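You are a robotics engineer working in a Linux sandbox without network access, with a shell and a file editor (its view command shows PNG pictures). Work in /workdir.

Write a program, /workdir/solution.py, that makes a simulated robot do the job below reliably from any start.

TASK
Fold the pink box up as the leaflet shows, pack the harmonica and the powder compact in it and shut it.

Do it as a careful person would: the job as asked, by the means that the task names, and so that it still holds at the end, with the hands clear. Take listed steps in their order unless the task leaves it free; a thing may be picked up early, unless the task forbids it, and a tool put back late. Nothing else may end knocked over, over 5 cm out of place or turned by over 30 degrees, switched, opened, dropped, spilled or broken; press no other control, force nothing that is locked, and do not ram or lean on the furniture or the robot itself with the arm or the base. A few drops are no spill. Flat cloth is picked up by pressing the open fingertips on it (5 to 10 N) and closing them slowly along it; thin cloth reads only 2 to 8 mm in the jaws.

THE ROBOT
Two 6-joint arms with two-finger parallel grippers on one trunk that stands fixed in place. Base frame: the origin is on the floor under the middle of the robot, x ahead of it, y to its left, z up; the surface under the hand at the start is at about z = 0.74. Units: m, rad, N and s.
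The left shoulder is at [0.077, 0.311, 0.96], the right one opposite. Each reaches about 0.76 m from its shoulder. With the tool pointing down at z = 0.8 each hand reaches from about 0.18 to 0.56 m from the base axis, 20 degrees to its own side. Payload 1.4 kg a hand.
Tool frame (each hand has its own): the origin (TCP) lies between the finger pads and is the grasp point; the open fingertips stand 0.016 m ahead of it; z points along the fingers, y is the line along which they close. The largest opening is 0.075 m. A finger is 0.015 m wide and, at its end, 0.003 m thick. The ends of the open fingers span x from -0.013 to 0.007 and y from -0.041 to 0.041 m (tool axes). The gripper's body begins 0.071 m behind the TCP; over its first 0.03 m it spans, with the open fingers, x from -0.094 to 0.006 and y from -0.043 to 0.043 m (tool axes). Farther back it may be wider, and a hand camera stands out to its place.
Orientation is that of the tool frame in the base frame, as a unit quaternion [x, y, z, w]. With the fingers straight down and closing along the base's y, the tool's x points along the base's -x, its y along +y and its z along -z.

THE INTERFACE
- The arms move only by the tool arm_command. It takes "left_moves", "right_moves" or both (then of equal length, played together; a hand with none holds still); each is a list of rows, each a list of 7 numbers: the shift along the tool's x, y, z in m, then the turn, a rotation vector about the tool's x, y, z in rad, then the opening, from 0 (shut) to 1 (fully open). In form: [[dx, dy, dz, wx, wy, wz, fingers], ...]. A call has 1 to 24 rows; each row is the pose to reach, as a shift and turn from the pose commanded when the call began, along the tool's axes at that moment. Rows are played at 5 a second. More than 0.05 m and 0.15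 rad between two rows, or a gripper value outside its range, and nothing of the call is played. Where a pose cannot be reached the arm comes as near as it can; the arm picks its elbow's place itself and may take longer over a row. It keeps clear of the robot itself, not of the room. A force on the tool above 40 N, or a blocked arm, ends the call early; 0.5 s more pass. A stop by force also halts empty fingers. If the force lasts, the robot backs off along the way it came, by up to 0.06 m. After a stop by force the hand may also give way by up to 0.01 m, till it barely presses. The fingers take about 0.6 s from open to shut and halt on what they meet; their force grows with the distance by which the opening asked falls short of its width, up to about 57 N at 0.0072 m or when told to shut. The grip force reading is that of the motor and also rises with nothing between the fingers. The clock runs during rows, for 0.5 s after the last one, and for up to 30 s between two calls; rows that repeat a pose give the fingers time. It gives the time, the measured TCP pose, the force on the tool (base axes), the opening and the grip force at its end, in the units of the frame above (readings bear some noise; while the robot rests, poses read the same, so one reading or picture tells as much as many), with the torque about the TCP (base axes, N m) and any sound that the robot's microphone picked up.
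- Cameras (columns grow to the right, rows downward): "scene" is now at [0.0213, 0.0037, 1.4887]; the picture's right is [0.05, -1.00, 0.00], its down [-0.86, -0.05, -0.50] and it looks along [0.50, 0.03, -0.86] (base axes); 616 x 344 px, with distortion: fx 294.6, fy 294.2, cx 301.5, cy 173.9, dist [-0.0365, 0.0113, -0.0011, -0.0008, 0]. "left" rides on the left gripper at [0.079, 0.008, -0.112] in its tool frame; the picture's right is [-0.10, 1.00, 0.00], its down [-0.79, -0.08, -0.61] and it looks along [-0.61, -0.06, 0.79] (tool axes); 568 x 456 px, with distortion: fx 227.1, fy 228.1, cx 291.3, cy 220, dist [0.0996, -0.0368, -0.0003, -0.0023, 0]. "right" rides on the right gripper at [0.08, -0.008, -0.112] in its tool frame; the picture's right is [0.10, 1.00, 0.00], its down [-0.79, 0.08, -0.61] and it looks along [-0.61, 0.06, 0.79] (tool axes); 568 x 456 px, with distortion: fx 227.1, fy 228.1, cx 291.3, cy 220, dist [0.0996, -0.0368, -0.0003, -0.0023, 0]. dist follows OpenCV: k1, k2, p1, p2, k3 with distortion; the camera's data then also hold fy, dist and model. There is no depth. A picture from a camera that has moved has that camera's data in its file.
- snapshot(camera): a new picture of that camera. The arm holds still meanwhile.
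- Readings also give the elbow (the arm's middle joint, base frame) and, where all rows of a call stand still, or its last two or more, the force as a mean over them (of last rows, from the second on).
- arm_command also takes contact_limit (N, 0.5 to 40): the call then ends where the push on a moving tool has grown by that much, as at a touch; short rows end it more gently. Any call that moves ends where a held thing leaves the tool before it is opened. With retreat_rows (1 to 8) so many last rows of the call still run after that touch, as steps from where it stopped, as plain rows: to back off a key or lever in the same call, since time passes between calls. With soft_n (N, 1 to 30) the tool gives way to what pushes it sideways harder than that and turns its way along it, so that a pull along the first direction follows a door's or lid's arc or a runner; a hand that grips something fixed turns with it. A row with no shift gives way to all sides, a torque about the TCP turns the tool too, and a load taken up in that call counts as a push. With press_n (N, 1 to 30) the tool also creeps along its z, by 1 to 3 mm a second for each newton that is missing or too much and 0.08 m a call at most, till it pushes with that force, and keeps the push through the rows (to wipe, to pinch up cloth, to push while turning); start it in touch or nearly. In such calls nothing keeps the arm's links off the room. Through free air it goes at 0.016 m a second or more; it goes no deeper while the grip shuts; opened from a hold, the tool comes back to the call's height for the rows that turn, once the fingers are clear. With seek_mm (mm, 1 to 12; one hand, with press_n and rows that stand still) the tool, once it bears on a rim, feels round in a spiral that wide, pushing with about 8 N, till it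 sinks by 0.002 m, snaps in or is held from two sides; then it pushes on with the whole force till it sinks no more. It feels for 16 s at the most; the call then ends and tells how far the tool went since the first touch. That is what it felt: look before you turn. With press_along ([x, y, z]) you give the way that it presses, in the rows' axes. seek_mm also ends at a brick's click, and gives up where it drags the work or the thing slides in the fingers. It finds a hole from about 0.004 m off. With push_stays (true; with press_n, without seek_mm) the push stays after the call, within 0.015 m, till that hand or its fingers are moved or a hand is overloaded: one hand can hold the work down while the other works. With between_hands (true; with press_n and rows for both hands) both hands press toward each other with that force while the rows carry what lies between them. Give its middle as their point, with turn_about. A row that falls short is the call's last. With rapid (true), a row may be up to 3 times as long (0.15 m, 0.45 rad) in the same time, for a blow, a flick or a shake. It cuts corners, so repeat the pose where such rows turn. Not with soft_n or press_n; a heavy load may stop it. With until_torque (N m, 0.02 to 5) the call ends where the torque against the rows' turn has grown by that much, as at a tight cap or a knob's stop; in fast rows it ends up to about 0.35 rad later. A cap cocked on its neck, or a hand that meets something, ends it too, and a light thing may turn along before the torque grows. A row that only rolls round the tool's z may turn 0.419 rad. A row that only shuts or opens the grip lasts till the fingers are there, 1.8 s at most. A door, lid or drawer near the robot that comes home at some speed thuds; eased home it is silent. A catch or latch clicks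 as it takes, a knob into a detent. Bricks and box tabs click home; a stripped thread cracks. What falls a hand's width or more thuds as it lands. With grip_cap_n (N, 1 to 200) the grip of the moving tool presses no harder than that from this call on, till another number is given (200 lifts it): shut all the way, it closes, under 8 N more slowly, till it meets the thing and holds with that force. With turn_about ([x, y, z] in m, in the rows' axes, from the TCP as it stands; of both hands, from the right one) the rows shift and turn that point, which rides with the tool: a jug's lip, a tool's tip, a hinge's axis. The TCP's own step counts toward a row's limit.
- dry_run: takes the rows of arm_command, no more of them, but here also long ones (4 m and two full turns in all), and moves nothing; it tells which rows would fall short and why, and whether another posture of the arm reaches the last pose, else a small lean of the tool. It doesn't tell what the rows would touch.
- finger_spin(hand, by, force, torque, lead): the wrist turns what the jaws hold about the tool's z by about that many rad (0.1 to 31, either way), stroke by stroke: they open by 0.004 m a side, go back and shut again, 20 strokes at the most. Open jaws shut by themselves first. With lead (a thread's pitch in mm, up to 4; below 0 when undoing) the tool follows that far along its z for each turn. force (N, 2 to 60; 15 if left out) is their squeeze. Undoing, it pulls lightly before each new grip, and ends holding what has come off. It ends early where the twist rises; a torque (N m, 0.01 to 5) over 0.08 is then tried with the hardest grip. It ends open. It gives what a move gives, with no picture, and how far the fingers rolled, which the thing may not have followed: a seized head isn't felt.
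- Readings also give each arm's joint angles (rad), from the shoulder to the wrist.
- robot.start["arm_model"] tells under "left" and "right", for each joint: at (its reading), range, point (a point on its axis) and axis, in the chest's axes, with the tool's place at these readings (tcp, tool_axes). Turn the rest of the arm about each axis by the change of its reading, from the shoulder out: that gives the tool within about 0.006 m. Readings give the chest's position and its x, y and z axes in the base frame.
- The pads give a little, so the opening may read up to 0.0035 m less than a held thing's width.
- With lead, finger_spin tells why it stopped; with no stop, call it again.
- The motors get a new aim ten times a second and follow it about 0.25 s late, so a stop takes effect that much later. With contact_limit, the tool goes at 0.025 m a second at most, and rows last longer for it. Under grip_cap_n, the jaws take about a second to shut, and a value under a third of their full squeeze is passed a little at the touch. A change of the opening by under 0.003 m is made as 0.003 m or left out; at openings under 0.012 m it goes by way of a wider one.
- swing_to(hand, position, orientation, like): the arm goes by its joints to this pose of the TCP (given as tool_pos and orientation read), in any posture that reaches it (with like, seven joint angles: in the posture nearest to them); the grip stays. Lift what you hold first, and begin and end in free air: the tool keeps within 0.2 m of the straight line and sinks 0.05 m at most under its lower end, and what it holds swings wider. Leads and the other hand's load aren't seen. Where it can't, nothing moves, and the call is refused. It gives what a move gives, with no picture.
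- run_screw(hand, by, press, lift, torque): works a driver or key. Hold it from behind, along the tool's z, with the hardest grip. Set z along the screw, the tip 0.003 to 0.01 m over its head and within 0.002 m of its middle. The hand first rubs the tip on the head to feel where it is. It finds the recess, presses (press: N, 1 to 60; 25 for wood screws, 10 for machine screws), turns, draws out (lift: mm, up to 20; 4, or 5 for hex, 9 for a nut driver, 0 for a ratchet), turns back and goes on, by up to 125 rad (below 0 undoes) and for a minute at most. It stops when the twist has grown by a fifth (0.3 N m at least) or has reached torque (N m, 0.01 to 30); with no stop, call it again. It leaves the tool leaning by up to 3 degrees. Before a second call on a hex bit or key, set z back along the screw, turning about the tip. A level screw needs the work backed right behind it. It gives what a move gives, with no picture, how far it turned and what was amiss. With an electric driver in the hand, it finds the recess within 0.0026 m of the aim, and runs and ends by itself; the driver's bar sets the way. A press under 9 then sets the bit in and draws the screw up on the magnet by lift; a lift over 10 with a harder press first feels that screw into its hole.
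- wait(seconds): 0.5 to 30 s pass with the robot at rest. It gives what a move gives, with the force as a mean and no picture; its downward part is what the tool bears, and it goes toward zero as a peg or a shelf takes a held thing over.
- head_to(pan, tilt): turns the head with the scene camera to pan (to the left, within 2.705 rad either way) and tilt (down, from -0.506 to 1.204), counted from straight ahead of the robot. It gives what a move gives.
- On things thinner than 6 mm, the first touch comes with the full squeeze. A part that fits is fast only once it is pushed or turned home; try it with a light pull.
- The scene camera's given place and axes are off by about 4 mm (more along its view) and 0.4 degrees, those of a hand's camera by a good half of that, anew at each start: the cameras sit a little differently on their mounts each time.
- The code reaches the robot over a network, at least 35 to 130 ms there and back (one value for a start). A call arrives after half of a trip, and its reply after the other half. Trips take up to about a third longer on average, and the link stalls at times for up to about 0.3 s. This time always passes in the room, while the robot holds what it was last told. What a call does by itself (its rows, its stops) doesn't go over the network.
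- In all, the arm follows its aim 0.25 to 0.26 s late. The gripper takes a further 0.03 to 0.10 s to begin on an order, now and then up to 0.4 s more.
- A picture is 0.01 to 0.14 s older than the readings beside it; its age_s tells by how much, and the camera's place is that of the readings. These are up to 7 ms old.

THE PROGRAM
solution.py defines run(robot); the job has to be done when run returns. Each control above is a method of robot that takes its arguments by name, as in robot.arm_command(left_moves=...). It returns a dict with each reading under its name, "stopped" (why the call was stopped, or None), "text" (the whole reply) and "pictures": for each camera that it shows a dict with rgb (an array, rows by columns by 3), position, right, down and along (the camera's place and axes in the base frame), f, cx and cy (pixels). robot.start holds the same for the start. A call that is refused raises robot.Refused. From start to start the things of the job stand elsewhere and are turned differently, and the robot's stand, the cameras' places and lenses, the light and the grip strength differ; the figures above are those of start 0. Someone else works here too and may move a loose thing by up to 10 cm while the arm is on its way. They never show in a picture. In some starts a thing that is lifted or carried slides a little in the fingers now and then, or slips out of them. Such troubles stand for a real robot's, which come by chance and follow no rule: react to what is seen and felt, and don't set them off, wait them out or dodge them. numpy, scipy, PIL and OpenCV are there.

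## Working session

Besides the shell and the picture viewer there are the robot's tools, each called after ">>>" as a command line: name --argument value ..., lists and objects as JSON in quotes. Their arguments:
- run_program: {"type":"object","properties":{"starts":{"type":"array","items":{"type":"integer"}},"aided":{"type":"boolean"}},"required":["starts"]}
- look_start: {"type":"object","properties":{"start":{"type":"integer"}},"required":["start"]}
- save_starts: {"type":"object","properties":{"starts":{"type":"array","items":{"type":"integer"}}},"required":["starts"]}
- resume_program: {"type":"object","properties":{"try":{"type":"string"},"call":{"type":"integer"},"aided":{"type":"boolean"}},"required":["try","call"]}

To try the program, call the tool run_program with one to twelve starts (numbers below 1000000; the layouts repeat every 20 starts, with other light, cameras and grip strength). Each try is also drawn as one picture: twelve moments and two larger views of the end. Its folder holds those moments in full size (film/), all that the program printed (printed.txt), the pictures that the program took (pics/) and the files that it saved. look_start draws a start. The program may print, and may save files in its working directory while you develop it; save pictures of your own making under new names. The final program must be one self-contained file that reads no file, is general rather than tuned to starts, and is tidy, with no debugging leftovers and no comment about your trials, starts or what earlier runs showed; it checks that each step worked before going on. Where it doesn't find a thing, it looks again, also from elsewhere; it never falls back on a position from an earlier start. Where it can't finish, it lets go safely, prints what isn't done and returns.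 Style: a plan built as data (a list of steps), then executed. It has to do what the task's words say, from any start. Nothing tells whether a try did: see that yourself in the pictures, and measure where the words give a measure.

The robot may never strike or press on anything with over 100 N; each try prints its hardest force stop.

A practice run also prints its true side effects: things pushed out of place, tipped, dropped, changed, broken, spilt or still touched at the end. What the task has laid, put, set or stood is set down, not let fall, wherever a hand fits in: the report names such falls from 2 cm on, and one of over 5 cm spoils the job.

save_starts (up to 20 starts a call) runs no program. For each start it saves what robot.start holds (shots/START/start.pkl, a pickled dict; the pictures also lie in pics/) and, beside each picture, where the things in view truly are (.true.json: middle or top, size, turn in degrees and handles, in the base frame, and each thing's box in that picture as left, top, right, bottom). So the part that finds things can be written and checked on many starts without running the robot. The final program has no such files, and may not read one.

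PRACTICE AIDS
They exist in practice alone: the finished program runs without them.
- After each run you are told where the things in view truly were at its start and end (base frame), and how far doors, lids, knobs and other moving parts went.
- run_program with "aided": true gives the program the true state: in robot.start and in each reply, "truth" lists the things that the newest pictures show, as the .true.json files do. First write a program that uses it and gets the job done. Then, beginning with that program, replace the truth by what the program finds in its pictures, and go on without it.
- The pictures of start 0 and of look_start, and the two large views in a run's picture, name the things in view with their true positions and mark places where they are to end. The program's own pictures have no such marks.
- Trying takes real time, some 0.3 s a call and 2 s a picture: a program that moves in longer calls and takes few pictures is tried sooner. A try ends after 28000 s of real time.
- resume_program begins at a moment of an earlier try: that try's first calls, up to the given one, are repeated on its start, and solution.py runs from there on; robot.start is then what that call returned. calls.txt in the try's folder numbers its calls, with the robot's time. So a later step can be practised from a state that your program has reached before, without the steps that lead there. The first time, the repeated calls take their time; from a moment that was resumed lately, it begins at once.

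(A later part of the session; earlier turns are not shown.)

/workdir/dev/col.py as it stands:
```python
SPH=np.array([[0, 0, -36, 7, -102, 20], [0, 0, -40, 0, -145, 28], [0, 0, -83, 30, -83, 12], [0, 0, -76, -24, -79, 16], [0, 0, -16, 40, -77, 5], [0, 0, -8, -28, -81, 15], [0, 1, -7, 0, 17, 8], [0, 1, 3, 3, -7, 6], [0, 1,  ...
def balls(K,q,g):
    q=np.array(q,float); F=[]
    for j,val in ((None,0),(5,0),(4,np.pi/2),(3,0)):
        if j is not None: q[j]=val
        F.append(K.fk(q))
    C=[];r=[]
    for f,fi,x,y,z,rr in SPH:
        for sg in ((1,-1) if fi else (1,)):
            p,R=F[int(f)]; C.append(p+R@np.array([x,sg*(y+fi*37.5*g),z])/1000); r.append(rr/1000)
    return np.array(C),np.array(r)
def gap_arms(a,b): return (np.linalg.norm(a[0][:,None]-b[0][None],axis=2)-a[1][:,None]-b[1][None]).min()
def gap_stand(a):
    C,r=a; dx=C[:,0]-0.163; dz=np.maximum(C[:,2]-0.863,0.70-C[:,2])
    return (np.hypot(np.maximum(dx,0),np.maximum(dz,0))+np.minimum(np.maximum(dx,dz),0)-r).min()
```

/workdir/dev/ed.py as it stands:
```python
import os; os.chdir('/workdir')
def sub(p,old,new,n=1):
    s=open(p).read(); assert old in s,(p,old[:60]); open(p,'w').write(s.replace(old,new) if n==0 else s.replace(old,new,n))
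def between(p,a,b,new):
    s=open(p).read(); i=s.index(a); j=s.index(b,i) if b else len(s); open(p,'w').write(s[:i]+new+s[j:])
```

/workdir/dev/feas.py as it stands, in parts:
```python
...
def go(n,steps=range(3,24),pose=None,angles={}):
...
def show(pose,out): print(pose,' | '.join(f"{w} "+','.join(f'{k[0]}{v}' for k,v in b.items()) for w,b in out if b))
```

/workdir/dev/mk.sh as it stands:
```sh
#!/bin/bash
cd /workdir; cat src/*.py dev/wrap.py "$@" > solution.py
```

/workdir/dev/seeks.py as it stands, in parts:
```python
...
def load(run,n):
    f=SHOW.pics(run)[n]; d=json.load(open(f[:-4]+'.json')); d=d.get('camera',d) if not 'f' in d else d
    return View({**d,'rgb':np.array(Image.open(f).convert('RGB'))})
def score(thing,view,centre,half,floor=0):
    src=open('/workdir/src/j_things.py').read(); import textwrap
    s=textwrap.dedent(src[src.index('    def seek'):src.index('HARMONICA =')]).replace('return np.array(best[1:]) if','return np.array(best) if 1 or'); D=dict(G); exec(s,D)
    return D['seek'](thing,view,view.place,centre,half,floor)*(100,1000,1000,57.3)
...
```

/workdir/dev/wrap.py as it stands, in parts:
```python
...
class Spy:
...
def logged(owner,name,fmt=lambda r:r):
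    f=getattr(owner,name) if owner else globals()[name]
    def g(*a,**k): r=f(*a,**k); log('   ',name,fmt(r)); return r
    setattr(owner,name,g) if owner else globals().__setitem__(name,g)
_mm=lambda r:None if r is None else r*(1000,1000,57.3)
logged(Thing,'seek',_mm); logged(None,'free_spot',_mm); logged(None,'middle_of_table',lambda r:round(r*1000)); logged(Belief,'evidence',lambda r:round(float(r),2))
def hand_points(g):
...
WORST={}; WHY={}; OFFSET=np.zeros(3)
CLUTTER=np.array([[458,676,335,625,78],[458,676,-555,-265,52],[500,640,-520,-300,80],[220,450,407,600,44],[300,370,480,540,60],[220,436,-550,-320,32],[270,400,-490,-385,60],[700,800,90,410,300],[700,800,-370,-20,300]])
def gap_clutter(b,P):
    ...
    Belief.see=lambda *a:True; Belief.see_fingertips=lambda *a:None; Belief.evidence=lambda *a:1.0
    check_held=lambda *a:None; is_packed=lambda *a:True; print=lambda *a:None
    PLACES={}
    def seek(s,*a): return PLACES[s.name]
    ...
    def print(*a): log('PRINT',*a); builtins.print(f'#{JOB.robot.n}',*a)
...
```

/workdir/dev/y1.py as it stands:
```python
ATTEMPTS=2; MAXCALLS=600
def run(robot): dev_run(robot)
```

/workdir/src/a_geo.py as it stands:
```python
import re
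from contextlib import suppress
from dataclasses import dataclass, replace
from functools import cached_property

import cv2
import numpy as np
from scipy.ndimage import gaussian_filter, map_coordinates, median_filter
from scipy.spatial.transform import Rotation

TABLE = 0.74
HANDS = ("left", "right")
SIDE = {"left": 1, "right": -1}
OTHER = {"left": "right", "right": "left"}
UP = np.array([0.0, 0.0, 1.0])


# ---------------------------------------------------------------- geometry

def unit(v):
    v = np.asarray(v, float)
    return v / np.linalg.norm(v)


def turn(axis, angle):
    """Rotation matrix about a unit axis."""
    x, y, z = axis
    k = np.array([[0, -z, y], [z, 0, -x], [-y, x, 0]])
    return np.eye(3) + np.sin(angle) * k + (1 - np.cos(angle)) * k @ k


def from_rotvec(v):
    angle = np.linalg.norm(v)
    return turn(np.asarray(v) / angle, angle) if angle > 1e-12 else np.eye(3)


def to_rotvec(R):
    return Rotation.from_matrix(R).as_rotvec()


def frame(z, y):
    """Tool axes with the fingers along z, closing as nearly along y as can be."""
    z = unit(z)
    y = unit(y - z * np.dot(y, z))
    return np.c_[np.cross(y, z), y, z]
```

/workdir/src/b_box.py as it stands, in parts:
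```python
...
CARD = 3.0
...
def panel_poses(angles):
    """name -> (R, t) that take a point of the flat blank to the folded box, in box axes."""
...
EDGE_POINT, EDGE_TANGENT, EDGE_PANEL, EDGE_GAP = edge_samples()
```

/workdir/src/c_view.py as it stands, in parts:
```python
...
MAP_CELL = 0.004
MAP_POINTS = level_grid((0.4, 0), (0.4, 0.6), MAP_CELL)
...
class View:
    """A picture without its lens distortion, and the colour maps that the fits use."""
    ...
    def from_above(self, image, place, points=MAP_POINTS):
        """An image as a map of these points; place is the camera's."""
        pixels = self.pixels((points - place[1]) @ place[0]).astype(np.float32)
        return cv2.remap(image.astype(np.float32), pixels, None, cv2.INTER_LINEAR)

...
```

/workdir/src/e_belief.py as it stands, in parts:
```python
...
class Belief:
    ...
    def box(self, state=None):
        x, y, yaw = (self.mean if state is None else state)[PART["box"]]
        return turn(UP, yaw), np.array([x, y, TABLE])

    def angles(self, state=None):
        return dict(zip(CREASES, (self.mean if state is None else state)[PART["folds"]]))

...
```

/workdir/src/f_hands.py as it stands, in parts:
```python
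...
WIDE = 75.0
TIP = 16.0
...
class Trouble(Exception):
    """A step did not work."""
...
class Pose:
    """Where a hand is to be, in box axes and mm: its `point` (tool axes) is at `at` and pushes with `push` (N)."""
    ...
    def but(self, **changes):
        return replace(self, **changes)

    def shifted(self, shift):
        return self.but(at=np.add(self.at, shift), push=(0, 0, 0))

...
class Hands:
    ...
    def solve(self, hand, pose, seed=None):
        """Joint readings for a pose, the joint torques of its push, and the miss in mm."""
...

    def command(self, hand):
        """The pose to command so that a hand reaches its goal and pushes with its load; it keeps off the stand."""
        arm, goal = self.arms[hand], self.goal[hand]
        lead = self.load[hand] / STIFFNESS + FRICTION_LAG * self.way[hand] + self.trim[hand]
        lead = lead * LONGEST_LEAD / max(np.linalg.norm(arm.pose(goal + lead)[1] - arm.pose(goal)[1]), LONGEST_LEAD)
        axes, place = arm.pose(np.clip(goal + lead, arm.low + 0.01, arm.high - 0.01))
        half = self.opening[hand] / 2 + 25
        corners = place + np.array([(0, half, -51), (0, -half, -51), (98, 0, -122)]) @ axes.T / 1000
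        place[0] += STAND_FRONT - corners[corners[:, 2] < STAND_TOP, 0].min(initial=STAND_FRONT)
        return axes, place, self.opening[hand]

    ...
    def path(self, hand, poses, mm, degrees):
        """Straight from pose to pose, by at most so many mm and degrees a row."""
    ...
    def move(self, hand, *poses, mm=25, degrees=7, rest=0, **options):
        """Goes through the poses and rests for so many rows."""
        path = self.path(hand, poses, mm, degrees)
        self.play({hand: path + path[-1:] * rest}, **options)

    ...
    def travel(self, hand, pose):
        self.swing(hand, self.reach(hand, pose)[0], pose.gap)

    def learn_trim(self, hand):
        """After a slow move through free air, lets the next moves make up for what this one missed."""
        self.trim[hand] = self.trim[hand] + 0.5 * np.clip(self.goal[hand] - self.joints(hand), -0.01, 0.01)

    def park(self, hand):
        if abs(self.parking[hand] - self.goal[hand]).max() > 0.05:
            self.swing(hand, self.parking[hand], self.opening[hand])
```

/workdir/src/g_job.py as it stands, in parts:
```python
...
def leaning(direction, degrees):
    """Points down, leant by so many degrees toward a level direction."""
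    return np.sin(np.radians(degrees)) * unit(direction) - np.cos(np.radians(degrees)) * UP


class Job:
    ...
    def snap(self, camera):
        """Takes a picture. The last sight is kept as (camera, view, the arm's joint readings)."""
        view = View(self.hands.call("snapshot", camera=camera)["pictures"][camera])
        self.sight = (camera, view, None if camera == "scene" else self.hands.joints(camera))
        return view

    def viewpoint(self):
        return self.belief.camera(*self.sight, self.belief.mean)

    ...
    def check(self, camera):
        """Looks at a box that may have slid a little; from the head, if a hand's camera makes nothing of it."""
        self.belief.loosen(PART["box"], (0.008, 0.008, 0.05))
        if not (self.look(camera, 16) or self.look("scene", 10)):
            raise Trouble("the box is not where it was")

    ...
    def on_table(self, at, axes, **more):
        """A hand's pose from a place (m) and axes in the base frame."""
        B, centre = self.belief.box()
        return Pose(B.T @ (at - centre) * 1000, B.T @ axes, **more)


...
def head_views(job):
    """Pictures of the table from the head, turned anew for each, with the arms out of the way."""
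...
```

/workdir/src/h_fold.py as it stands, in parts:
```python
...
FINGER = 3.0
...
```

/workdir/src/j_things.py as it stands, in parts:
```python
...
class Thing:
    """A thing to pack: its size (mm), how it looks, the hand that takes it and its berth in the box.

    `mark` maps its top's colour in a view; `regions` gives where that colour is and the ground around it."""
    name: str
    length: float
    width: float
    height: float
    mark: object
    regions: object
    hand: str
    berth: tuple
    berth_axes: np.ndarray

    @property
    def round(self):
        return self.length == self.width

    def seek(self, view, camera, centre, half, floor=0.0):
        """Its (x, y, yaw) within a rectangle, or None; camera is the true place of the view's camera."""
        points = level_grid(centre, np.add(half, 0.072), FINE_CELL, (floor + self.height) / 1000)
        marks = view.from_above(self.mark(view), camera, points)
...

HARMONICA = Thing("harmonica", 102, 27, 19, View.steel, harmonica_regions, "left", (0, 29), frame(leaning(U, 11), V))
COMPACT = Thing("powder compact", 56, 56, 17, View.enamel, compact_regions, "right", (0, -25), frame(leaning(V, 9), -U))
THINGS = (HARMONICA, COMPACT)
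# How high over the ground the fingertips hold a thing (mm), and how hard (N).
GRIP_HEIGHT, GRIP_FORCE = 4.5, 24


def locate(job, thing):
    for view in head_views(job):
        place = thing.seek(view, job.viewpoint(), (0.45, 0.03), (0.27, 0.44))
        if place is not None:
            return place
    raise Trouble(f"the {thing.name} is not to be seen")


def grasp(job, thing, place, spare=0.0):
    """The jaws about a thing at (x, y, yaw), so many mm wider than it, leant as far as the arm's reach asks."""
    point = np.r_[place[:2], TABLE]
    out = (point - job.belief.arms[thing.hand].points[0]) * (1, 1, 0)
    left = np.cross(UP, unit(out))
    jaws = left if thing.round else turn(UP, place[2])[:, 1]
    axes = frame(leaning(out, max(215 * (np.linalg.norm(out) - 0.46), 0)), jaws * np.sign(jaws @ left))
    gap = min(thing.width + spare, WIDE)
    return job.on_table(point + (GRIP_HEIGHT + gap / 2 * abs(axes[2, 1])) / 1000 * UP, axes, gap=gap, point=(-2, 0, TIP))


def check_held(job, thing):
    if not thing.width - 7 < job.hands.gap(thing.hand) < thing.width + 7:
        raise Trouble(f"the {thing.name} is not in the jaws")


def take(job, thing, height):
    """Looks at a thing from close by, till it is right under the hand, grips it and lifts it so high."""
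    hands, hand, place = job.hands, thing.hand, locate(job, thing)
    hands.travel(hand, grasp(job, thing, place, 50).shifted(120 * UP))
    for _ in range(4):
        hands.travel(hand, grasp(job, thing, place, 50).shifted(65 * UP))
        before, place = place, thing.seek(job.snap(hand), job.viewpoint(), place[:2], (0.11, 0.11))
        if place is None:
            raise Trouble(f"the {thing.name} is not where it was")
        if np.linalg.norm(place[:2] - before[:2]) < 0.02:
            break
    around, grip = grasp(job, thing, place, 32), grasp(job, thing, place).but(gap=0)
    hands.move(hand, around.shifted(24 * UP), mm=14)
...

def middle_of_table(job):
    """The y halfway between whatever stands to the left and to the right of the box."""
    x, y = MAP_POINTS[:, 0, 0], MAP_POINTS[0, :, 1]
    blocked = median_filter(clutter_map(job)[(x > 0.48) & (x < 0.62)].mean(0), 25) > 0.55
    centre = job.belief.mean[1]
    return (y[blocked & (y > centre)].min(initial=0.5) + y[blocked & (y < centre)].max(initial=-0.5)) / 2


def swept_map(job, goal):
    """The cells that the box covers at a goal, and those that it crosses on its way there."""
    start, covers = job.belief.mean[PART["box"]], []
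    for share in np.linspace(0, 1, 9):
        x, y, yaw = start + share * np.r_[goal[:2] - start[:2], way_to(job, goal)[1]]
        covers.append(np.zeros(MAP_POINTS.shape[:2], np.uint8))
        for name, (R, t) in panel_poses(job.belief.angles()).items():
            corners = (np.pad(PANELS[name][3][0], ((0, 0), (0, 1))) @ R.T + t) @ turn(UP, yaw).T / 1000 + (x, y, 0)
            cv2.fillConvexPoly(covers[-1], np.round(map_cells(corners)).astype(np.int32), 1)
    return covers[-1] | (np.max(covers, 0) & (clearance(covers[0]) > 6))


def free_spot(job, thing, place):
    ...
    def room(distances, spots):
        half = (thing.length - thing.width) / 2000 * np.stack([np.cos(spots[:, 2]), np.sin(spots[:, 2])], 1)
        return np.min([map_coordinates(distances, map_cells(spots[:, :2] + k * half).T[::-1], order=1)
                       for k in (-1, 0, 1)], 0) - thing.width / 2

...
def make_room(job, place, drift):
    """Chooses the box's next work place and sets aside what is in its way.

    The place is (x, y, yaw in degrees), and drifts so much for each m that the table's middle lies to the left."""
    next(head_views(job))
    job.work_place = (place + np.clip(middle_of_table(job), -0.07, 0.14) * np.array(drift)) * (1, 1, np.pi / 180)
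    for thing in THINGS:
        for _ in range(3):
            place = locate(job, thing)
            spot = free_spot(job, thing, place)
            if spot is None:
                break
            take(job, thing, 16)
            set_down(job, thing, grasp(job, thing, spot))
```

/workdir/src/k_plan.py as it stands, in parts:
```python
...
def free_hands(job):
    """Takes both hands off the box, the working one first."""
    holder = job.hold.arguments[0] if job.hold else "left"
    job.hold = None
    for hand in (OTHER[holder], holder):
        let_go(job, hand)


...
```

```bash
cd /workdir; cat > /tmp/e.py <<'E'
exec(open('/workdir/dev/ed.py').read())
J='src/j_things.py'
sub(J,'''    """A thing to pack: its size (mm), how it looks, the hand that takes it and its berth in the box.
''','''    """A thing to pack: its size (mm), how it looks, the hand that takes it, and its berth and heading in the box.
''')
sub(J,"    berth_axes: np.ndarray\n","    heading: np.ndarray\n")
between(J,"HARMONICA = Thing(","# How high over the ground",'''HARMONICA = Thing("harmonica", 102, 27, 19, View.steel, harmonica_regions, "left", (0, 29), U)
COMPACT = Thing("powder compact", 56, 56, 17, View.enamel, compact_regions, "right", (0, -25), V)
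THINGS = (HARMONICA, COMPACT)
''')
between(J,"# How high over the ground","def middle_of_table",'''# How high over the ground the fingertips hold a thing (mm), and how hard (N).
GRIP_HEIGHT, GRIP_FORCE = 4.5, 24
# The height (mm) that large things on the table are taken to have.
CLUTTER_HEIGHT = 80


def locate(job, thing):
    for view in head_views(job):
        place = thing.seek(view, job.viewpoint(), (0.45, 0.03), (0.27, 0.44))
        if place is not None:
            return place
    raise Trouble(f"the {thing.name} is not to be seen")


def map_cells(points):
    """Row and column, in the map of the table, of points in the base frame."""
    return (points[..., :2] - MAP_POINTS[0, 0, :2]) / MAP_CELL


def clutter_map(job):
    """The cells in which the last picture shows something else than table or card."""
    view = job.sight[1]
    other = view.from_above(view.card_or_wood == 0, job.viewpoint()) > 0.5
    return cv2.morphologyEx(other.astype(np.uint8), cv2.MORPH_OPEN, np.ones((4, 4)))


def card_edges(job):
    """Points on the edges of the box as it is folded now, in box axes."""
    poses = panel_poses(job.belief.angles()).values()
    R, t = (np.array([pose[i] for pose in poses])[EDGE_PANEL] for i in (0, 1))
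    return np.einsum("nij,nj->ni", R, EDGE_POINT) + t


def height_map(job):
    """How high (mm) a hand had better stay over each cell, for the box and the large things in the last picture."""
    large = cv2.morphologyEx(clutter_map(job), cv2.MORPH_OPEN, np.ones((17, 17)))
    heights, edges, (B, centre) = large * float(CLUTTER_HEIGHT), card_edges(job), job.belief.box()
    cells = np.clip(np.round(map_cells(centre + edges @ B.T / 1000)), 0, np.subtract(heights.shape, 1))
    np.maximum.at(heights, tuple(cells.astype(int).T), edges[:, 2])
    return 8 + grey_dilation(heights, structure=-12 * np.maximum(np.hypot(*np.mgrid[-6:7, -6:7]) - 1, 0))


def hand_outline(gap):
    """Points on the underside of the fingers, of the gripper's body and of the camera, in tool axes."""
    fingers = [(x, side * (gap / 2 + FINGER + 0.36 * (TIP - z) * (x > 0)), z) for side in (-1, 1)
               for z, back in ((0, -20), (-15, -35), (-30, -55), (-36, -75), (-42, -94)) for x in (6, back)]
    body = [(x, y, -55) for x in (6, -44, -94) for y in (-43, 0, 43)]
    return np.array(fingers + body + [(x, y, -100) for x in (62, 100) for y in (-21, 21)])


@dataclass(frozen=True)
class Grasp:
    """A way to hold a thing that lies at (x, y, yaw): the fingers lean by `pitch` to the heading, by `roll` to its left."""
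    thing: Thing
    place: np.ndarray
    heading: np.ndarray
    pitch: float
    roll: float = 0

    def axes(self, heading):
        return turn(heading, np.radians(self.roll)) @ frame(leaning(heading, self.pitch), np.cross(UP, heading))

    def pose(self, job, spare=0.0):
        """The jaws about the thing, so many mm wider than it."""
        along = turn(UP, self.place[2])[:, 0]
        axes = self.axes(self.heading if self.thing.round else along * np.sign(along @ self.heading))
        gap = min(self.thing.width + spare, WIDE)
        height = GRIP_HEIGHT + gap / 2 * abs(axes[2, 1])
        return job.on_table(np.r_[self.place[:2], TABLE + height / 1000], axes, gap=gap, point=(-2, 0, TIP))

    def crowding(self, job, heights):
        """How deep (mm) the hand dips into a map of heights, with a little more for its lean."""
        pose, (B, centre) = self.pose(job, 32), job.belief.box()
        points = pose.at + (hand_outline(pose.gap) - pose.point) @ pose.axes.T
        dips = map_coordinates(heights, map_cells(centre + points @ B.T / 1000).T, order=1) - points[:, 2]
        return max(dips.max(), 0) + 0.05 * self.pitch + 0.2 * abs(self.roll)


def best_grasp(job, thing, place, heights, pitches=(8, 16, 24)):
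    """The grasp that the arm reaches and that keeps the hand off what stands around."""
    yaws = np.radians(range(0, 360, 20)) if thing.round else place[2] + np.array([0, np.pi])
    grasps = [Grasp(thing, place, turn(UP, yaw)[:, 0], pitch, roll) for yaw in yaws for pitch in pitches
              for roll in ((0,) if thing.round else range(-21, 22, 7))]
    costs, best, least = [grasp.crowding(job, heights) for grasp in grasps], None, np.inf
    for i in np.argsort(costs):
        if costs[i] < least:
            cost = costs[i] + 3 * job.hands.strain(thing.hand, grasps[i].pose(job))
            best, least = (grasps[i], cost) if cost < least else (best, least)
    return best


def holds(job, thing):
    return abs(job.hands.gap(thing.hand) - thing.width) < 10


def check_held(job, thing):
    if not holds(job, thing):
        raise Trouble(f"the {thing.name} is not in the jaws")


def take(job, thing, place, heights):
    """Looks at a thing from close by, till it is right under the hand, and grips it."""
    hands, hand, grasp = job.hands, thing.hand, best_grasp(job, thing, place, heights)
    for _ in range(4):
        hands.travel(hand, grasp.pose(job, 50).shifted(125 * UP))
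        hands.move(hand, grasp.pose(job, 50).shifted(65 * UP))
        place = thing.seek(job.snap(hand), job.viewpoint(), grasp.place[:2], (0.11, 0.11))
        if place is None:
            raise Trouble(f"the {thing.name} is not where it was")
        if np.linalg.norm(place[:2] - grasp.place[:2]) < 0.02 and abs(np.sin(place[2] - grasp.place[2])) < 0.3:
            break
        hands.move(hand, grasp.pose(job, 50).shifted(125 * UP))
        grasp = best_grasp(job, thing, place, heights)
    else:
        raise Trouble(f"the {thing.name} does not stay put")
    grasp = replace(grasp, place=place)
    around, grip = grasp.pose(job, 32), grasp.pose(job).but(gap=0)
    hands.move(hand, around.shifted(24 * UP), mm=14)
    hands.learn_trim(hand)
    hands.move(hand, around, mm=6)
    job.taken = grasp
    hands.move(hand, grip.but(gap=thing.width + 4), grip, rest=3, grip_cap_n=GRIP_FORCE)
    check_held(job, thing)


def carry(job, pose, height):
    """Lifts what was taken so high (mm) and brings it over a pose."""
    thing = job.taken.thing
    here = job.hands.pose(thing.hand, pose.point).but(gap=0)
    job.hands.move(thing.hand, here.shifted((height - here.at[2]) * UP), mm=14)
    check_held(job, thing)
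    job.hands.travel(thing.hand, pose.but(gap=0).shifted(height * UP))
    check_held(job, thing)


def set_down(job, pose):
    """Lowers what was taken till it lies, lets go of it and takes the hand up."""
    hands, thing, pose = job.hands, job.taken.thing, pose.but(gap=0)
    hand, free = thing.hand, pose.but(gap=thing.width + 14)
    hands.move(hand, pose.shifted(16 * UP), mm=14)
    hands.learn_trim(hand)
    check_held(job, thing)
    hands.move(hand, pose.but(push=-1.5 * UP), mm=4, rest=1)
    hands.move(hand, free.but(gap=thing.width), free, rest=2, grip_cap_n=200)
    job.taken = None
    hands.move(hand, free.shifted(30 * UP), free.shifted(110 * UP), mm=14)


def over_all(job):
    """A height (mm) at which a carried thing clears the box and the clutter."""
    return 30 + max(card_edges(job)[:, 2].max(), CLUTTER_HEIGHT)


def put_back(job):
    """Lays a thing that is still in the jaws where it was taken."""
    if job.taken and holds(job, job.taken.thing):
        carry(job, job.taken.pose(job), over_all(job))
        set_down(job, job.taken.pose(job))
    job.taken = None


def is_packed(job, thing, place):
    """Whether a thing lies within the box, out of the way of the wings and the flap."""
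    B, centre = job.belief.box()
    half = (thing.length - thing.width) / 2 * B.T @ turn(UP, place[2])[:, 0]
    extent = abs(B.T @ (np.r_[place[:2], TABLE] - centre) * 1000 - 2 * V) + abs(half) + thing.width / 2
    return extent[0] < 72 and extent[1] < 64


def pack(job, thing):
    place = locate(job, thing)
    if is_packed(job, thing, place):
        return
    job.check("scene")
    take(job, thing, place, height_map(job))
    berth = Pose((*thing.berth, CARD + GRIP_HEIGHT), replace(job.taken, roll=0).axes(thing.heading), 0, (-2, 0, TIP))
    carry(job, berth, over_all(job))
    job.hands.move(thing.hand, berth.shifted(88 * UP))
    job.check(thing.hand)
    set_down(job, berth)
    job.hands.park(thing.hand)
    job.check("scene")
    if not is_packed(job, thing, locate(job, thing)):
        raise Trouble(f"the {thing.name} does not lie in the box")


# ---------------------------------------------------------------- room to work

def clearance(taken):
    """The distance in mm from each cell of a map to the nearest taken one."""
    return cv2.distanceTransform((taken == 0).astype(np.uint8), cv2.DIST_L2, 5) * MAP_CELL * 1000


''')
sub(J,"np.round(map_cells(corners)).astype(np.int32), 1)","np.round(map_cells(corners)[:, ::-1]).astype(np.int32), 1)")
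sub(J,"map_cells(spots[:, :2] + k * half).T[::-1]","map_cells(spots[:, :2] + k * half).T")
sub(J,'''            take(job, thing, 16)
            set_down(job, thing, grasp(job, thing, spot))
''','''            heights = height_map(job)
            take(job, thing, place, heights)
            pose = best_grasp(job, thing, spot, heights, [job.taken.pitch]).pose(job)
            carry(job, pose, over_all(job))
            set_down(job, pose)
''')
sub('src/a_geo.py',"gaussian_filter, map_coordinates","gaussian_filter, grey_dilation, map_coordinates")
sub('src/f_hands.py','''    def command(self, hand):
''','''    def strain(self, hand, pose):
        """How far (mm) a hand falls short of a pose that lies a little farther out, and how near its joints' ends are."""
        B, centre = self.belief.box()
        arm = self.arms[hand]
        out = unit((pose.at + B.T @ (centre - arm.points[0]) * 1000) * (1, 1, 0))
        q, _, miss = self.solve(hand, pose.shifted(10 * out))
        return miss + 20 * max(0.2 - np.minimum(q - arm.low, arm.high - q).min(), 0)

    def command(self, hand):
''')
sub('src/k_plan.py','''    """Takes both hands off the box, the working one first."""
''','''    """Lays down what is held and takes both hands off the box, the working one first."""
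    put_back(job)
''')
E
python3 /tmp/e.py; cat dev/mock.py; cat dev/seeks.py; cat dev/redo.py
```

```text
import sys,pickle,json,numpy as np,os
from scipy.spatial.transform import Rotation as Rot
sys.path.insert(0,'/workdir/dev')
class Refused(Exception): pass
class Mock:
    Refused=Refused
    def __init__(s,n,G):
        s.G=G; s.start=pickle.load(open(f'/workdir/shots/{n}/start.pkl','rb'))
        s.start['truth']=json.load(open(f'/workdir/shots/{n}/pics/000_scene.true.json'))['things']
        s.o={k:v for k,v in s.start.items() if k not in('pictures','arm_model')}; s.o['stopped']=None; s.o['text']=''; s.n=0; s.rows=0
    def arm_command(s,left_moves=None,right_moves=None,**k):
        s.n+=1; H=s.G['JOB'].hands
        for h,m in(('left',left_moves),('right',right_moves)):
            if not m: continue
            s.rows+=len(m); assert len(m)<=24; a=np.zeros(7); a[[0,1,3,4,5,6]]=H.goal[h]; s.o[h+'_joint angles']=list(a); s.o[h+'_finger_gap']=H.opening[h]/1000; s.o[h+"_grip_force"]=10
        return dict(s.o)
    def swing_to(s,**k): s.n+=1; return dict(s.o)
    def wait(s,seconds): s.n+=1; return dict(s.o)
    def head_to(s,pan,tilt): s.n+=1; return dict(s.o)
    def snapshot(s,camera): s.n+=1; return dict(pictures={camera:None},truth=s.start['truth'],text='',stopped=None)
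if __name__=='__main__':
    os.makedirs('/tmp/mock',exist_ok=True); os.chdir('/tmp/mock'); import types; M=types.ModuleType('sol'); sys.modules['sol']=M; G=M.__dict__; G['MOCK']=True; exec(compile(open('/workdir/solution.py').read(),'/workdir/solution.py','exec'),G)
    for n in sys.argv[1:]: r=Mock(int(n),G); G['run'](r); print('start',n,'calls',r.n,'rows',r.rows)
"""seeks.py run call thing : offline seek with nominal camera"""
from redo import *
import json
def load(run,n):
    f=SHOW.pics(run)[n]; d=json.load(open(f[:-4]+'.json')); d=d.get('camera',d) if not 'f' in d else d
    return View({**d,'rgb':np.array(Image.open(f).convert('RGB'))})
def score(thing,view,centre,half,floor=0):
    src=open('/workdir/src/j_things.py').read(); import textwrap
    s=textwrap.dedent(src[src.index('    def seek'):src.index('HARMONICA =')]).replace('return np.array(best[1:]) if','return np.array(best) if 1 or'); D=dict(G); exec(s,D)
    return D['seek'](thing,view,view.place,centre,half,floor)*(100,1000,1000,57.3)
if __name__=='__main__':
    for run,n,c in(('081_start2',382,(.38,.05)),('081_start2',367,(.52,.28)),('081_start2',238,(.49,.26)),('081_start2',379,(.45,.03)),('081_start2',364,(.45,.03))):
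        v=load(run,n); print(run,n,score(HARMONICA,v,c,(.11,.11) if v.width<600 else (.27,.44)))
    v=load('081_start2',382); Image.fromarray(np.hstack([v.rgb.clip(0,255),np.dstack([v.steel()*255,(v.card_or_wood>0)*255,(v.card_or_wood<0)*155])]).astype(np.uint8)).save('/workdir/v/a.png')
"""offline replay of looks: from redo import *; for L in looks(run): ..."""
import sys,glob,pickle,types,os; sys.path.insert(0,'/workdir/dev')
from PIL import Image
import show as SHOW
M=types.ModuleType('sol'); sys.modules['sol']=M; G=M.__dict__
exec(''.join(open(f).read() for f in sorted(glob.glob('/workdir/src/*.py'))),G); globals().update({k:v for k,v in G.items() if k[0]!='_'})
np.set_printoptions(precision=1,suppress=True,linewidth=200,legacy='1.25')
TRUE={'side+':'right side','side-':'left side','front ear+':'right front ear','front ear-':'left front ear','back ear+':'right back ear','back ear-':'left back ear','front':'front wall','rim':'wall top','inner':'inner wall','back':'back wall','lid':'lid','flap':'lid flap','wing+':'right lid wing','wing-':'left lid wing'}
def true_state(truth):
    a={}; box=None
    for t in truth:
        if t['name']=='pink box': box=t
        for n,tn in TRUE.items():
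            if t['name']=='pink box '+tn: a[n]=t['now']
    return box,a
def looks(run):
    d=sorted(glob.glob(f'/workdir/runs/{run}*'))[-1]; P=SHOW.pics(run); start=pickle.load(open(sorted(glob.glob(d+'/state_*.pkl'))[0],'rb'))['start']
    out={}
    for L in pickle.load(open(d+'/looks.pkl','rb')):
        L['file']=P[L['n']]; L['start']=start; out[L['n']]=L
    return out
def setup(L):
    b=Belief(L['start']); b.mean,b.cov=L['prior'][0].copy(),L['prior'][1].copy()
    return b,View({**L['pic'],'rgb':np.array(Image.open(L['file']).convert('RGB'))})
def overlay(b,view,L,out):
    im=np.clip(view.rgb,0,255).astype(np.uint8).copy(); poses,angles=b.model(L['camera'],view,L['q'])(b.mean)
    cover=view.draw_box(poses,angles)[0]; im=cv2.resize(im,None,fx=2,fy=2); e=cv2.Canny(cv2.resize((cover*255).astype(np.uint8),None,fx=2,fy=2),80,160)>0; im[e]=(0,255,255)
    for p in view.match_edges(poses,angles,3)[1]: cv2.circle(im,tuple(np.round(p*2+.5).astype(int)),2,(0,0,255),-1)
    Image.fromarray(im).save(out)
```

```bash
cd /workdir; cat > /tmp/e.py <<'E'
exec(open('/workdir/dev/ed.py').read())
sub('dev/wrap.py',"    check_held=lambda *a:None; is_packed=lambda *a:True; print=lambda *a:None\n",'''    holds=lambda *a:True; print=lambda *a:None; _n=[0]
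    def is_packed(*a): _n[0]+=1; return _n[0]%2==0
    def clutter_map(job):
        P=MAP_POINTS*1000-OFFSET; return np.any([(P[...,0]>c[0])&(P[...,0]<c[1])&(P[...,1]>c[2])&(P[...,1]<c[3]) for c in CLUTTER],0).astype(np.uint8)
''')
sub('dev/wrap.py',"logged(Thing,'seek',_mm);","logged(None,'best_grasp',lambda g:(round(np.degrees(np.arctan2(g.heading[1],g.heading[0]))),g.pitch,g.roll)); logged(Thing,'seek',_mm);")
E
python3 /tmp/e.py; dev/mk.sh dev/y1.py; cd dev; cat > /tmp/t.py <<'E'
import sys; sys.path.insert(0,'/workdir/dev')
from feas import *
import time
G['MAXCALLS']=1e9
_b=G['best_grasp']
def b(job,thing,place,heights,*a):
    t=time.time(); g=_b(job,thing,place,heights,*a); print('   ',thing.name[:4],round(np.degrees(np.arctan2(g.heading[1],g.heading[0]))),g.pitch,g.roll,'crowd',round(g.crowding(job,heights)),'strain',round(job.hands.strain(thing.hand,g.pose(job)),1),f'{time.time()-t:.1f}s',end=' |'); return g
G['best_grasp']=b
A={'side+':90,'side-':90,'front':90,'rim':88,'inner':92,'back':18,'wing+':95,'wing-':95,'flap':72,'front ear+':90,'front ear-':90,'back ear+':90,'back ear-':90}
for n in range(20): o=go(n,range(20,22),angles=A); show(n,o)
E
OMP_NUM_THREADS=1 python3 /tmp/t.py
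```

```text
    harm -73 16 7 crowd 2 strain 0.0 0.2s |    powd 20 24 0 crowd 1 strain 0.0 0.6s |0 20 m-34,c8 | 21 m-110
    harm -88 16 0 crowd 1 strain 0.0 0.0s |    powd 0 16 0 crowd 1 strain 0.0 0.2s |1 20 m-4,h-16 | 21 m-89,c9
    harm -80 24 -21 crowd 36 strain 2.6 0.0s |    powd 0 16 0 crowd 1 strain 0.0 0.2s |2 20 m-5,h-14,c-16 | 21 m-98,c7
    harm 55 24 -7 crowd 3 strain 0.0 0.1s |    powd 100 8 0 crowd 0 strain 0.1 0.2s |3 20 m-28,c16 | 21 m-93,h-46,c18
    harm -48 8 0 crowd 0 strain 0.0 0.0s |    powd -20 24 0 crowd 1 strain 0.0 0.4s |4 20 m-32,c10 | 21 m-105
    harm -79 24 -21 crowd 33 strain 1.7 0.0s |    powd 80 8 0 crowd 0 strain 0.0 0.0s |5 20 m-4,h-13,c-16
    harm -17 8 0 crowd 0 strain 0.0 0.0s |    powd 100 8 0 crowd 0 strain 0.0 0.1s |6 20 c12 | 21 m-83,c4
    harm 104 8 0 crowd 0 strain 0.0 0.0s |    powd 20 24 0 crowd 1 strain 0.0 0.6s |7 20 m-9,h-45,c19 | 21 m-110
    harm 2 16 0 crowd 1 strain 0.0 0.0s |    powd 0 16 0 crowd 1 strain 0.0 0.3s |8 20 m-88 | 21 m-101
    harm 18 8 -7 crowd 2 strain 0.0 0.0s |    powd 100 8 0 crowd 0 strain 0.0 0.0s |9 21 c19
    harm -7 16 0 crowd 1 strain 0.0 0.0s |    powd 20 24 0 crowd 1 strain 0.0 0.5s |10 20 m-93 | 21 m-103
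    harm 43 16 0 crowd 1 strain 0.0 0.1s |    powd 20 16 0 crowd 1 strain 0.0 0.2s |11 20 m-12 | 21 m-88
    harm 28 8 -7 crowd 2 strain 0.0 0.1s |    powd 20 24 0 crowd 1 strain 0.0 0.5s |12 20 m-38,c17 | 21 m-97
    harm -28 16 0 crowd 1 strain 0.0 0.0s |    powd 80 8 0 crowd 0 strain 0.0 0.0s |13 20 m-72,c10
    harm 67 8 0 crowd 0 strain 0.0 0.0s |    powd -20 24 0 crowd 1 strain 0.0 0.5s |14 21 m-100
    harm 9 8 0 crowd 4 strain 0.0 0.0s |    powd -80 8 0 crowd 0 strain 0.0 0.1s |15 20 m-77,c-2 | 21 m-88,h-23,c-7
    harm 75 24 0 crowd 1 strain 0.0 0.0s |    powd 0 24 0 crowd 1 strain 1.0 0.5s |16 20 m-7,c19 | 21 m-114,c15
    harm -82 16 -7 crowd 10 strain 0.0 0.2s |    powd 60 8 0 crowd 0 strain 0.0 0.1s |17 20 m-34,c-2 | 21 m-85,c-20
    harm -52 16 -21 crowd 13 strain 0.0 0.1s |    powd 100 8 0 crowd 0 strain 0.0 0.0s |18 20 m-39,c-10 | 21 c5
    harm 92 8 -7 crowd 2 strain 0.0 0.1s |    powd -20 24 0 crowd 7 strain 2.6 0.3s |19 20 m-31,h-17 | 21 m-104,h-15,c14
```

```bash
cd /workdir; cat dev/col.py; cat >> /tmp/t.py <<'E'
E
sed -i 's/^def b(job,thing,place,heights,\*a):/def b(job,thing,place,heights,*a):\n    W=dict(G["WORST"])/; s/t=time.time(); g=_b(job,thing,place,heights,\*a);/t=time.time(); g=_b(job,thing,place,heights,*a); G["WORST"].clear(); G["WORST"].update(W); BAD.clear();/; s/for n in range(20)/for n in (1,15,17,18,7,3)/' /tmp/t.py; OMP_NUM_THREADS=1 python3 /tmp/t.py v
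```

```text
SPH=np.array([[0, 0, -36, 7, -102, 20], [0, 0, -40, 0, -145, 28], [0, 0, -83, 30, -83, 12], [0, 0, -76, -24, -79, 16], [0, 0, -16, 40, -77, 5], [0, 0, -8, -28, -81, 15], [0, 1, -7, 0, 17, 8], [0, 1, 3, 3, -7, 6], [0, 1, 2, 16, -51, 9], [0, 1, -48, 21, -33, 1], [0, 1, -90, 21, -51, 2], [0, 0, 86, -1, -122, 12], [1, 0, -47, 2, -172, 29], [2, 0, -115, -3, -163, 32], [2, 0, -114, -2, -192, 28], [3, 0, -42, -1, -234, 48], [3, 0, -37, -1, -290, 37], [3, 0, -35, 7, -357, 33], [3, 0, -8, -22, -437, 35]],float)
def balls(K,q,g):
    q=np.array(q,float); F=[]
    for j,val in ((None,0),(5,0),(4,np.pi/2),(3,0)):
        if j is not None: q[j]=val
        F.append(K.fk(q))
    C=[];r=[]
    for f,fi,x,y,z,rr in SPH:
        for sg in ((1,-1) if fi else (1,)):
            p,R=F[int(f)]; C.append(p+R@np.array([x,sg*(y+fi*37.5*g),z])/1000); r.append(rr/1000)
    return np.array(C),np.array(r)
def gap_arms(a,b): return (np.linalg.norm(a[0][:,None]-b[0][None],axis=2)-a[1][:,None]-b[1][None]).min()
def gap_stand(a):
    C,r=a; dx=C[:,0]-0.163; dz=np.maximum(C[:,2]-0.863,0.70-C[:,2])
    return (np.hypot(np.maximum(dx,0),np.maximum(dz,0))+np.minimum(np.maximum(dx,dz),0)-r).min()
    harm -88 16 0 crowd 1 strain 0.0 0.0s |     20 high -16 
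     20 2 16 l [160. 235. 145.] [0.03, -0.27, -0.96] [0.33, 1.15, 0.34, 1.51, 1.31, -1.19]
    powd 0 16 0 crowd 1 strain 0.0 0.2s |     21 clutter 9 r at[ 236. -105.   69.] z[ 27.   2. -96.] g75 box8 -6 [ 659. -217.  273.]
     21 1 5 r [ 238. -104.  145.] [0.27, 0.02, -0.96] [0.14, 1.21, 0.24, 1.37, 1.61, 0.14]
1 20 h-16 | 21 c9
    harm 9 8 0 crowd 4 strain 0.0 0.0s |     20 clutter -2 l at[131. 338. 109.] z[ 14.   3. -99.] g75 box7 -6 [620. 215. 302.]
    powd -80 8 0 crowd 0 strain 0.0 0.1s |     21 high -23 
     21 clutter -7 r at[186. -66.  69.] z[  4. -13. -99.] g75 box8 -6 [ 625. -188.  252.]
     21 2 23 r [187. -68. 145.] [0.04, -0.13, -0.99] [0.2, 1.04, 0.56, 1.51, 1.71, 1.6]
15 20 c-2 | 21 h-23,c-7
    harm -82 16 -7 crowd 10 strain 0.0 0.2s |     20 clutter -2 l at[149. 256. 113.] z[  1. -31. -95.] g75 box7 -6 [620. 135. 302.]
     20 3 5 l [136. 257. 145.] [-0.05, -0.29, -0.95] [0.28, 1.07, 0.51, 1.51, 1.27, -1.12]
    powd 60 8 0 crowd 0 strain 0.0 0.1s |     21 clutter -20 r at[ 197. -117.   69.] z[  6.  13. -99.] g75 box8 -6 [ 638. -208.  259.]
17 20 c-2 | 21 c-20
    harm -52 16 -21 crowd 13 strain 0.0 0.1s |     20 clutter -10 l at[112. 302.  82.] z[ -6. -44. -90.] g75 box7 -6 [628. 272. 248.]
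     20 2 5 l [113. 301. 145.] [-0.06, -0.44, -0.9] [0.04, 1.01, 0.67, 1.51, 1.12, -0.82]
    powd 100 8 0 crowd 0 strain 0.0 0.0s |     21 clutter 5 r at[ 186. -126.  109.] z[ -4.  13. -99.] g75 box8 -6 [ 613. -171.  293.]
18 20 c-10 | 21 c5
    harm 104 8 0 crowd 0 strain 0.0 0.0s |     20 miss -9 
     20 high -45 
     20 clutter 19 l at[205. 312. 111.] z[  7.  15. -99.] g75 box7 -6 [649. 327. 299.]
     20 6 45 l [183. 311. 145.] [-0.05, 0.13, -0.99] [-0.05, 1.04, 0.56, 1.51, 1.71, 1.77]
    powd 20 24 0 crowd 1 strain 0.0 0.6s |     21 1 3 r [228. -70. 145.] [0.37, 0.17, -0.91] [0.41, 1.23, 0.24, 1.23, 1.59, 0.05]
7 20 m-9,h-45,c19
    harm 55 24 -7 crowd 3 strain 0.0 0.1s |     20 clutter 16 l at[188. 313.   7.] z[ 30.  30. -91.] g59 box0 [-94.   32.5 -42. ] [587. 233.  94.]
    powd 100 8 0 crowd 0 strain 0.1 0.2s |     21 miss -11 
     21 high -46 
     21 clutter 18 r at[ 243. -108.  111.] z[  8.  16. -98.] g75 box8 -6 [ 650. -247.  300.]
     21 6 46 r [ 220. -110.  145.] [-0.04, 0.13, -0.99] [0.09, 1.06, 0.53, 1.51, 1.43, -1.65]
3 20 c16 | 21 m-11,h-46,c18
```

```bash
cd /workdir; python3 - <<'E'
import json,glob
for n in (17,):
    T=json.load(open(f'shots/{n}/pics/000_scene.true.json'))['things']
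    for t in T:
        if 'pink' not in t['name']: print({k:v for k,v in t.items()})
E
ls runs | tail -12; ls runs/081_start3*/ runs/081_start3*/film
```

```text
{'name': 'harmonica', 'centre': [0.53, 0.145, 0.749], 'size': [0.102, 0.027, 0.019], 'yaw': -82.0, 'tilt': 0, 'foot_top_z': [0.74, 0.759], 'box': [271, 151, 298, 159]}
{'name': 'powder compact', 'centre': [0.559, -0.231, 0.748], 'size': [0.056, 0.056, 0.017], 'yaw': -105.0, 'tilt': 0, 'foot_top_z': [0.74, 0.757], 'box': [377, 153, 393, 167]}
{'name': 'cedar ring', 'centre': [0.285, 0.455, 0.79], 'size': [0.048, 0.048, 0.016], 'yaw': -81.0, 'tilt': 0, 'foot_top_z': [0.782, 0.798], 'box': [168, 192, 185, 207]}
{'name': 'folded orange t-shirt', 'centre': [0.286, 0.46, 0.771], 'size': [0.189, 0.229, 0.021], 'yaw': -89.0, 'tilt': 0, 'foot_top_z': [0.761, 0.782], 'box': [142, 171, 213, 235]}
{'name': 'cedar block', 'centre': [0.245, -0.485, 0.779], 'size': [0.07, 0.035, 0.018], 'yaw': -73.0, 'tilt': 0, 'foot_top_z': [0.77, 0.788], 'box': [463, 243, 494, 260]}
{'name': 'brush', 'centre': [0.32, -0.485, 0.784], 'size': [0.09, 0.033, 0.027], 'yaw': -88.0, 'tilt': 0, 'foot_top_z': [0.77, 0.797], 'box': [457, 220, 492, 233]}
{'name': 'folded grey shorts', 'centre': [0.286, -0.482, 0.763], 'size': [0.223, 0.2, 0.015], 'yaw': -89.0, 'tilt': 0, 'foot_top_z': [0.755, 0.77], 'box': [429, 205, 510, 276]}
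{'name': 'folded red t-shirt', 'centre': [0.285, 0.452, 0.75], 'size': [0.189, 0.229, 0.021], 'yaw': -91.0, 'tilt': 0, 'foot_top_z': [0.738, 0.762], 'box': [149, 185, 217, 236]}
{'name': 'folded black shorts', 'centre': [0.273, -0.492, 0.747], 'size': [0.223, 0.2, 0.015], 'yaw': -91.0, 'tilt': 0, 'foot_top_z': [0.737, 0.756], 'box': [433, 229, 504, 278]}
{'name': 'blue shorts', 'centre': [0.521, 0.43, 0.775], 'corners': [[0.618, 0.453, 0.752], [0.498, 0.543, 0.755], [0.416, 0.386, 0.756], [0.516, 0.318, 0.746]], 'top_z': 0.85, 'own_corners': [[0.472, 0.446, 0.745], [0.514, 0.33, 0.745], [0.555, 0.379, 0.745], [0.552, 0.423, 0.745]], 'lies_open': 0.26, 'neck': [0.615, 0.459, 0.749], 'box': [180, 126, 239, 166]}
{'name': 'tub', 'centre': [0.517, 0.43, 0.777], 'size': [0.29, 0.218, 0.075], 'yaw': -90.0, 'tilt': 0, 'foot_top_z': [0.74, 0.815], 'box': [156, 114, 254, 179]}
{'name': 'green t-shirt', 'centre': [0.52, -0.451, 0.776], 'corners': [[0.619, -0.486, 0.746], [0.449, -0.351, 0.748], [0.419, -0.4, 0.748], [0.567, -0.568, 0.752]], 'top_z': 0.855, 'own_corners': [[0.441, -0.455, 0.745], [0.513, -0.447, 0.745], [0.569, -0.549, 0.745], [0.465, -0.374, 0.745]], 'lies_open': 0.21, 'neck': [0.604, -0.474, 0.749], 'box': [421, 149, 477, 198]}
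079_start3
079_start8
080_start16
081_start0
081_start12
081_start14
081_start16
081_start2
081_start3
081_start6
081_start7
082_start12
runs/081_start3/:
calls.txt
film
film.png
log.txt
looks.pkl
pics
printed.txt
solution.py
state_0.pkl
state_118.pkl
state_140.pkl
state_155.pkl
state_164.pkl
state_180.pkl
state_189.pkl
state_20.pkl
state_209.pkl
state_227.pkl
state_241.pkl
state_245.pkl
state_281.pkl
state_321.pkl
state_34.pkl
state_347.pkl
state_357.pkl
state_37.pkl
state_388.pkl
state_405.pkl
state_415.pkl
state_432.pkl
state_53.pkl
state_6.pkl
state_90.pkl

runs/081_start3/film:
00_0s.png
01_41s.png
02_67s.png
03_115s.png
04_189s.png
05_299s.png
06_429s.png
07_516s.png
08_628s.png
09_682s.png
10_711s.png
11_766s.png
```

View /workdir/shots/17/pics/000_scene.png

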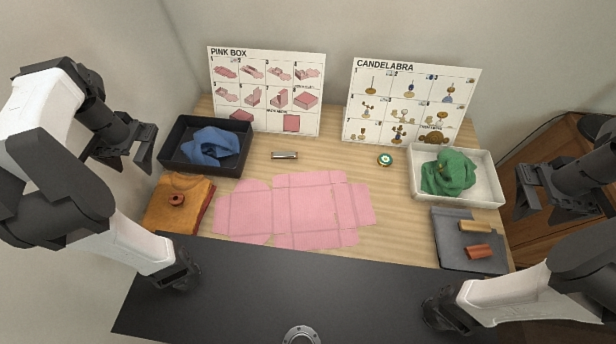

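```bash
cd /workdir; python3 - <<'E'
import json,numpy as np,cv2
d=json.load(open('shots/17/pics/000_scene.json')); d=d if 'f' in d else d['camera']
K=np.array([[d['f'],0,d['cx']],[0,d['fy'],d['cy']],[0,0,1]]); R=np.array([d['right'],d['down'],d['along']]).T; p=np.array(d['position'])
def ray(u,v): x=cv2.undistortPoints(np.array([[[u,v]]],float),K,np.array(d['dist']))[0,0]; return R@[*x,1]
def at(u,v,z): r=ray(u,v); return p+r*(z-p[2])/r[2]
for b,t in((((341,140),(449,150)),((354,58),(481,69))),(((222,129),(320,136)),((207,46),(326,53)))):
    A,B=[at(*x,.74) for x in b]; w=np.linalg.norm(A-B); print(A.round(3),B.round(3),w)
    z=min(np.arange(.74,1.2,.002),key=lambda z:abs(np.linalg.norm(at(*t[0],z)-at(*t[1],z))-w)); print(at(*t[0],z).round(3),at(*t[1],z).round(3))
E
```

```text
[ 0.63  -0.064  0.74 ] [ 0.639 -0.483  0.74 ] 0.41906664186372017
[ 0.781 -0.065  0.992] [ 0.787 -0.483  0.992]
[0.621 0.417 0.74 ] [0.638 0.02  0.74 ] 0.3973842729211903
[0.742 0.426 1.018] [0.755 0.03  1.018]
```

```bash
cd /workdir; cat > /tmp/e.py <<'E'
exec(open('/workdir/dev/ed.py').read())
sub('dev/wrap.py',"[700,800,90,410,300],[700,800,-370,-20,300]]","[680,800,-440,470,40],[705,800,-440,470,100],[740,800,-440,470,170],[780,900,-440,470,300]]")
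sub('src/j_things.py','''            cost = costs[i] + 3 * job.hands.strain(thing.hand, grasps[i].pose(job))
''','''            pose = grasps[i].pose(job)
            cost = costs[i] + 3 * job.hands.strain(thing.hand, pose) + job.hands.strain(thing.hand, pose.shifted(130 * UP)) / 3
''')
E
python3 /tmp/e.py; dev/mk.sh dev/y1.py; sed -i 's/for n in (1,15,17,18,7,3)/for n in range(20)/' /tmp/t.py; OMP_NUM_THREADS=1 python3 /tmp/t.py
```

```text
    harm -73 8 14 crowd 3 strain 0.0 0.5s |    powd 20 24 0 crowd 1 strain 0.0 1.4s |0 
    harm -88 16 7 crowd 2 strain 0.0 0.3s |    powd 0 24 0 crowd 1 strain 0.0 0.7s |1 
    harm -80 24 -21 crowd 36 strain 2.6 0.1s |    powd 20 24 0 crowd 1 strain 0.0 0.5s |2 20 m-5,h-14,c-16
    harm 55 24 -7 crowd 3 strain 0.0 0.3s |    powd 20 16 0 crowd 1 strain 0.0 0.6s |3 20 c16
    harm -48 24 0 crowd 1 strain 0.0 0.1s |    powd 0 24 0 crowd 1 strain 0.0 0.6s |4 20 c18
    harm -79 24 -21 crowd 33 strain 1.7 0.0s |    powd 60 8 0 crowd 0 strain 0.0 0.0s |5 20 m-4,h-13,c-16 | 21 c17
    harm -17 8 0 crowd 0 strain 0.0 0.0s |    powd 0 16 0 crowd 1 strain 0.0 0.2s |6 
    harm -76 8 7 crowd 2 strain 0.0 0.3s |    powd 20 24 0 crowd 1 strain 0.0 1.0s |7 
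    harm 2 16 0 crowd 1 strain 0.0 0.1s |    powd 20 16 0 crowd 1 strain 0.0 0.6s |8 
    harm 18 8 -7 crowd 2 strain 0.0 0.0s |    powd 60 8 0 crowd 0 strain 0.0 0.0s |9 21 c17
    harm -7 16 0 crowd 1 strain 0.0 0.2s |    powd 20 24 0 crowd 1 strain 0.0 0.7s |10 
    harm 43 16 -7 crowd 2 strain 0.0 0.3s |    powd 40 24 0 crowd 1 strain 0.0 0.8s |11 
    harm 28 8 -14 crowd 3 strain 0.0 0.2s |    powd 20 24 0 crowd 1 strain 0.0 0.7s |12 
    harm -28 16 0 crowd 1 strain 0.0 0.1s |    powd -40 24 0 crowd 1 strain 0.0 0.2s |13 20 c10 | 21 c16
    harm 67 24 0 crowd 1 strain 0.0 0.1s |    powd 0 24 0 crowd 1 strain 0.0 1.0s |14 
    harm 9 8 0 crowd 4 strain 0.0 0.0s |    powd 60 16 0 crowd 1 strain 0.0 0.2s |15 20 c2 | 21 c17
    harm 75 24 -7 crowd 3 strain 0.0 0.2s |    powd 0 24 0 crowd 1 strain 1.0 0.7s |16 20 c17 | 21 m-3,c15
    harm -82 16 -7 crowd 10 strain 0.0 0.4s |    powd -20 24 0 crowd 1 strain 0.0 0.3s |17 20 c11
    harm -52 16 -21 crowd 13 strain 0.0 0.1s |    powd 60 16 0 crowd 1 strain 0.0 0.1s |18 20 c2 | 21 c8
    harm -88 8 14 crowd 3 strain 0.0 0.5s |    powd -20 24 0 crowd 7 strain 2.6 0.8s |19 21 m-4,h-15,c14
```

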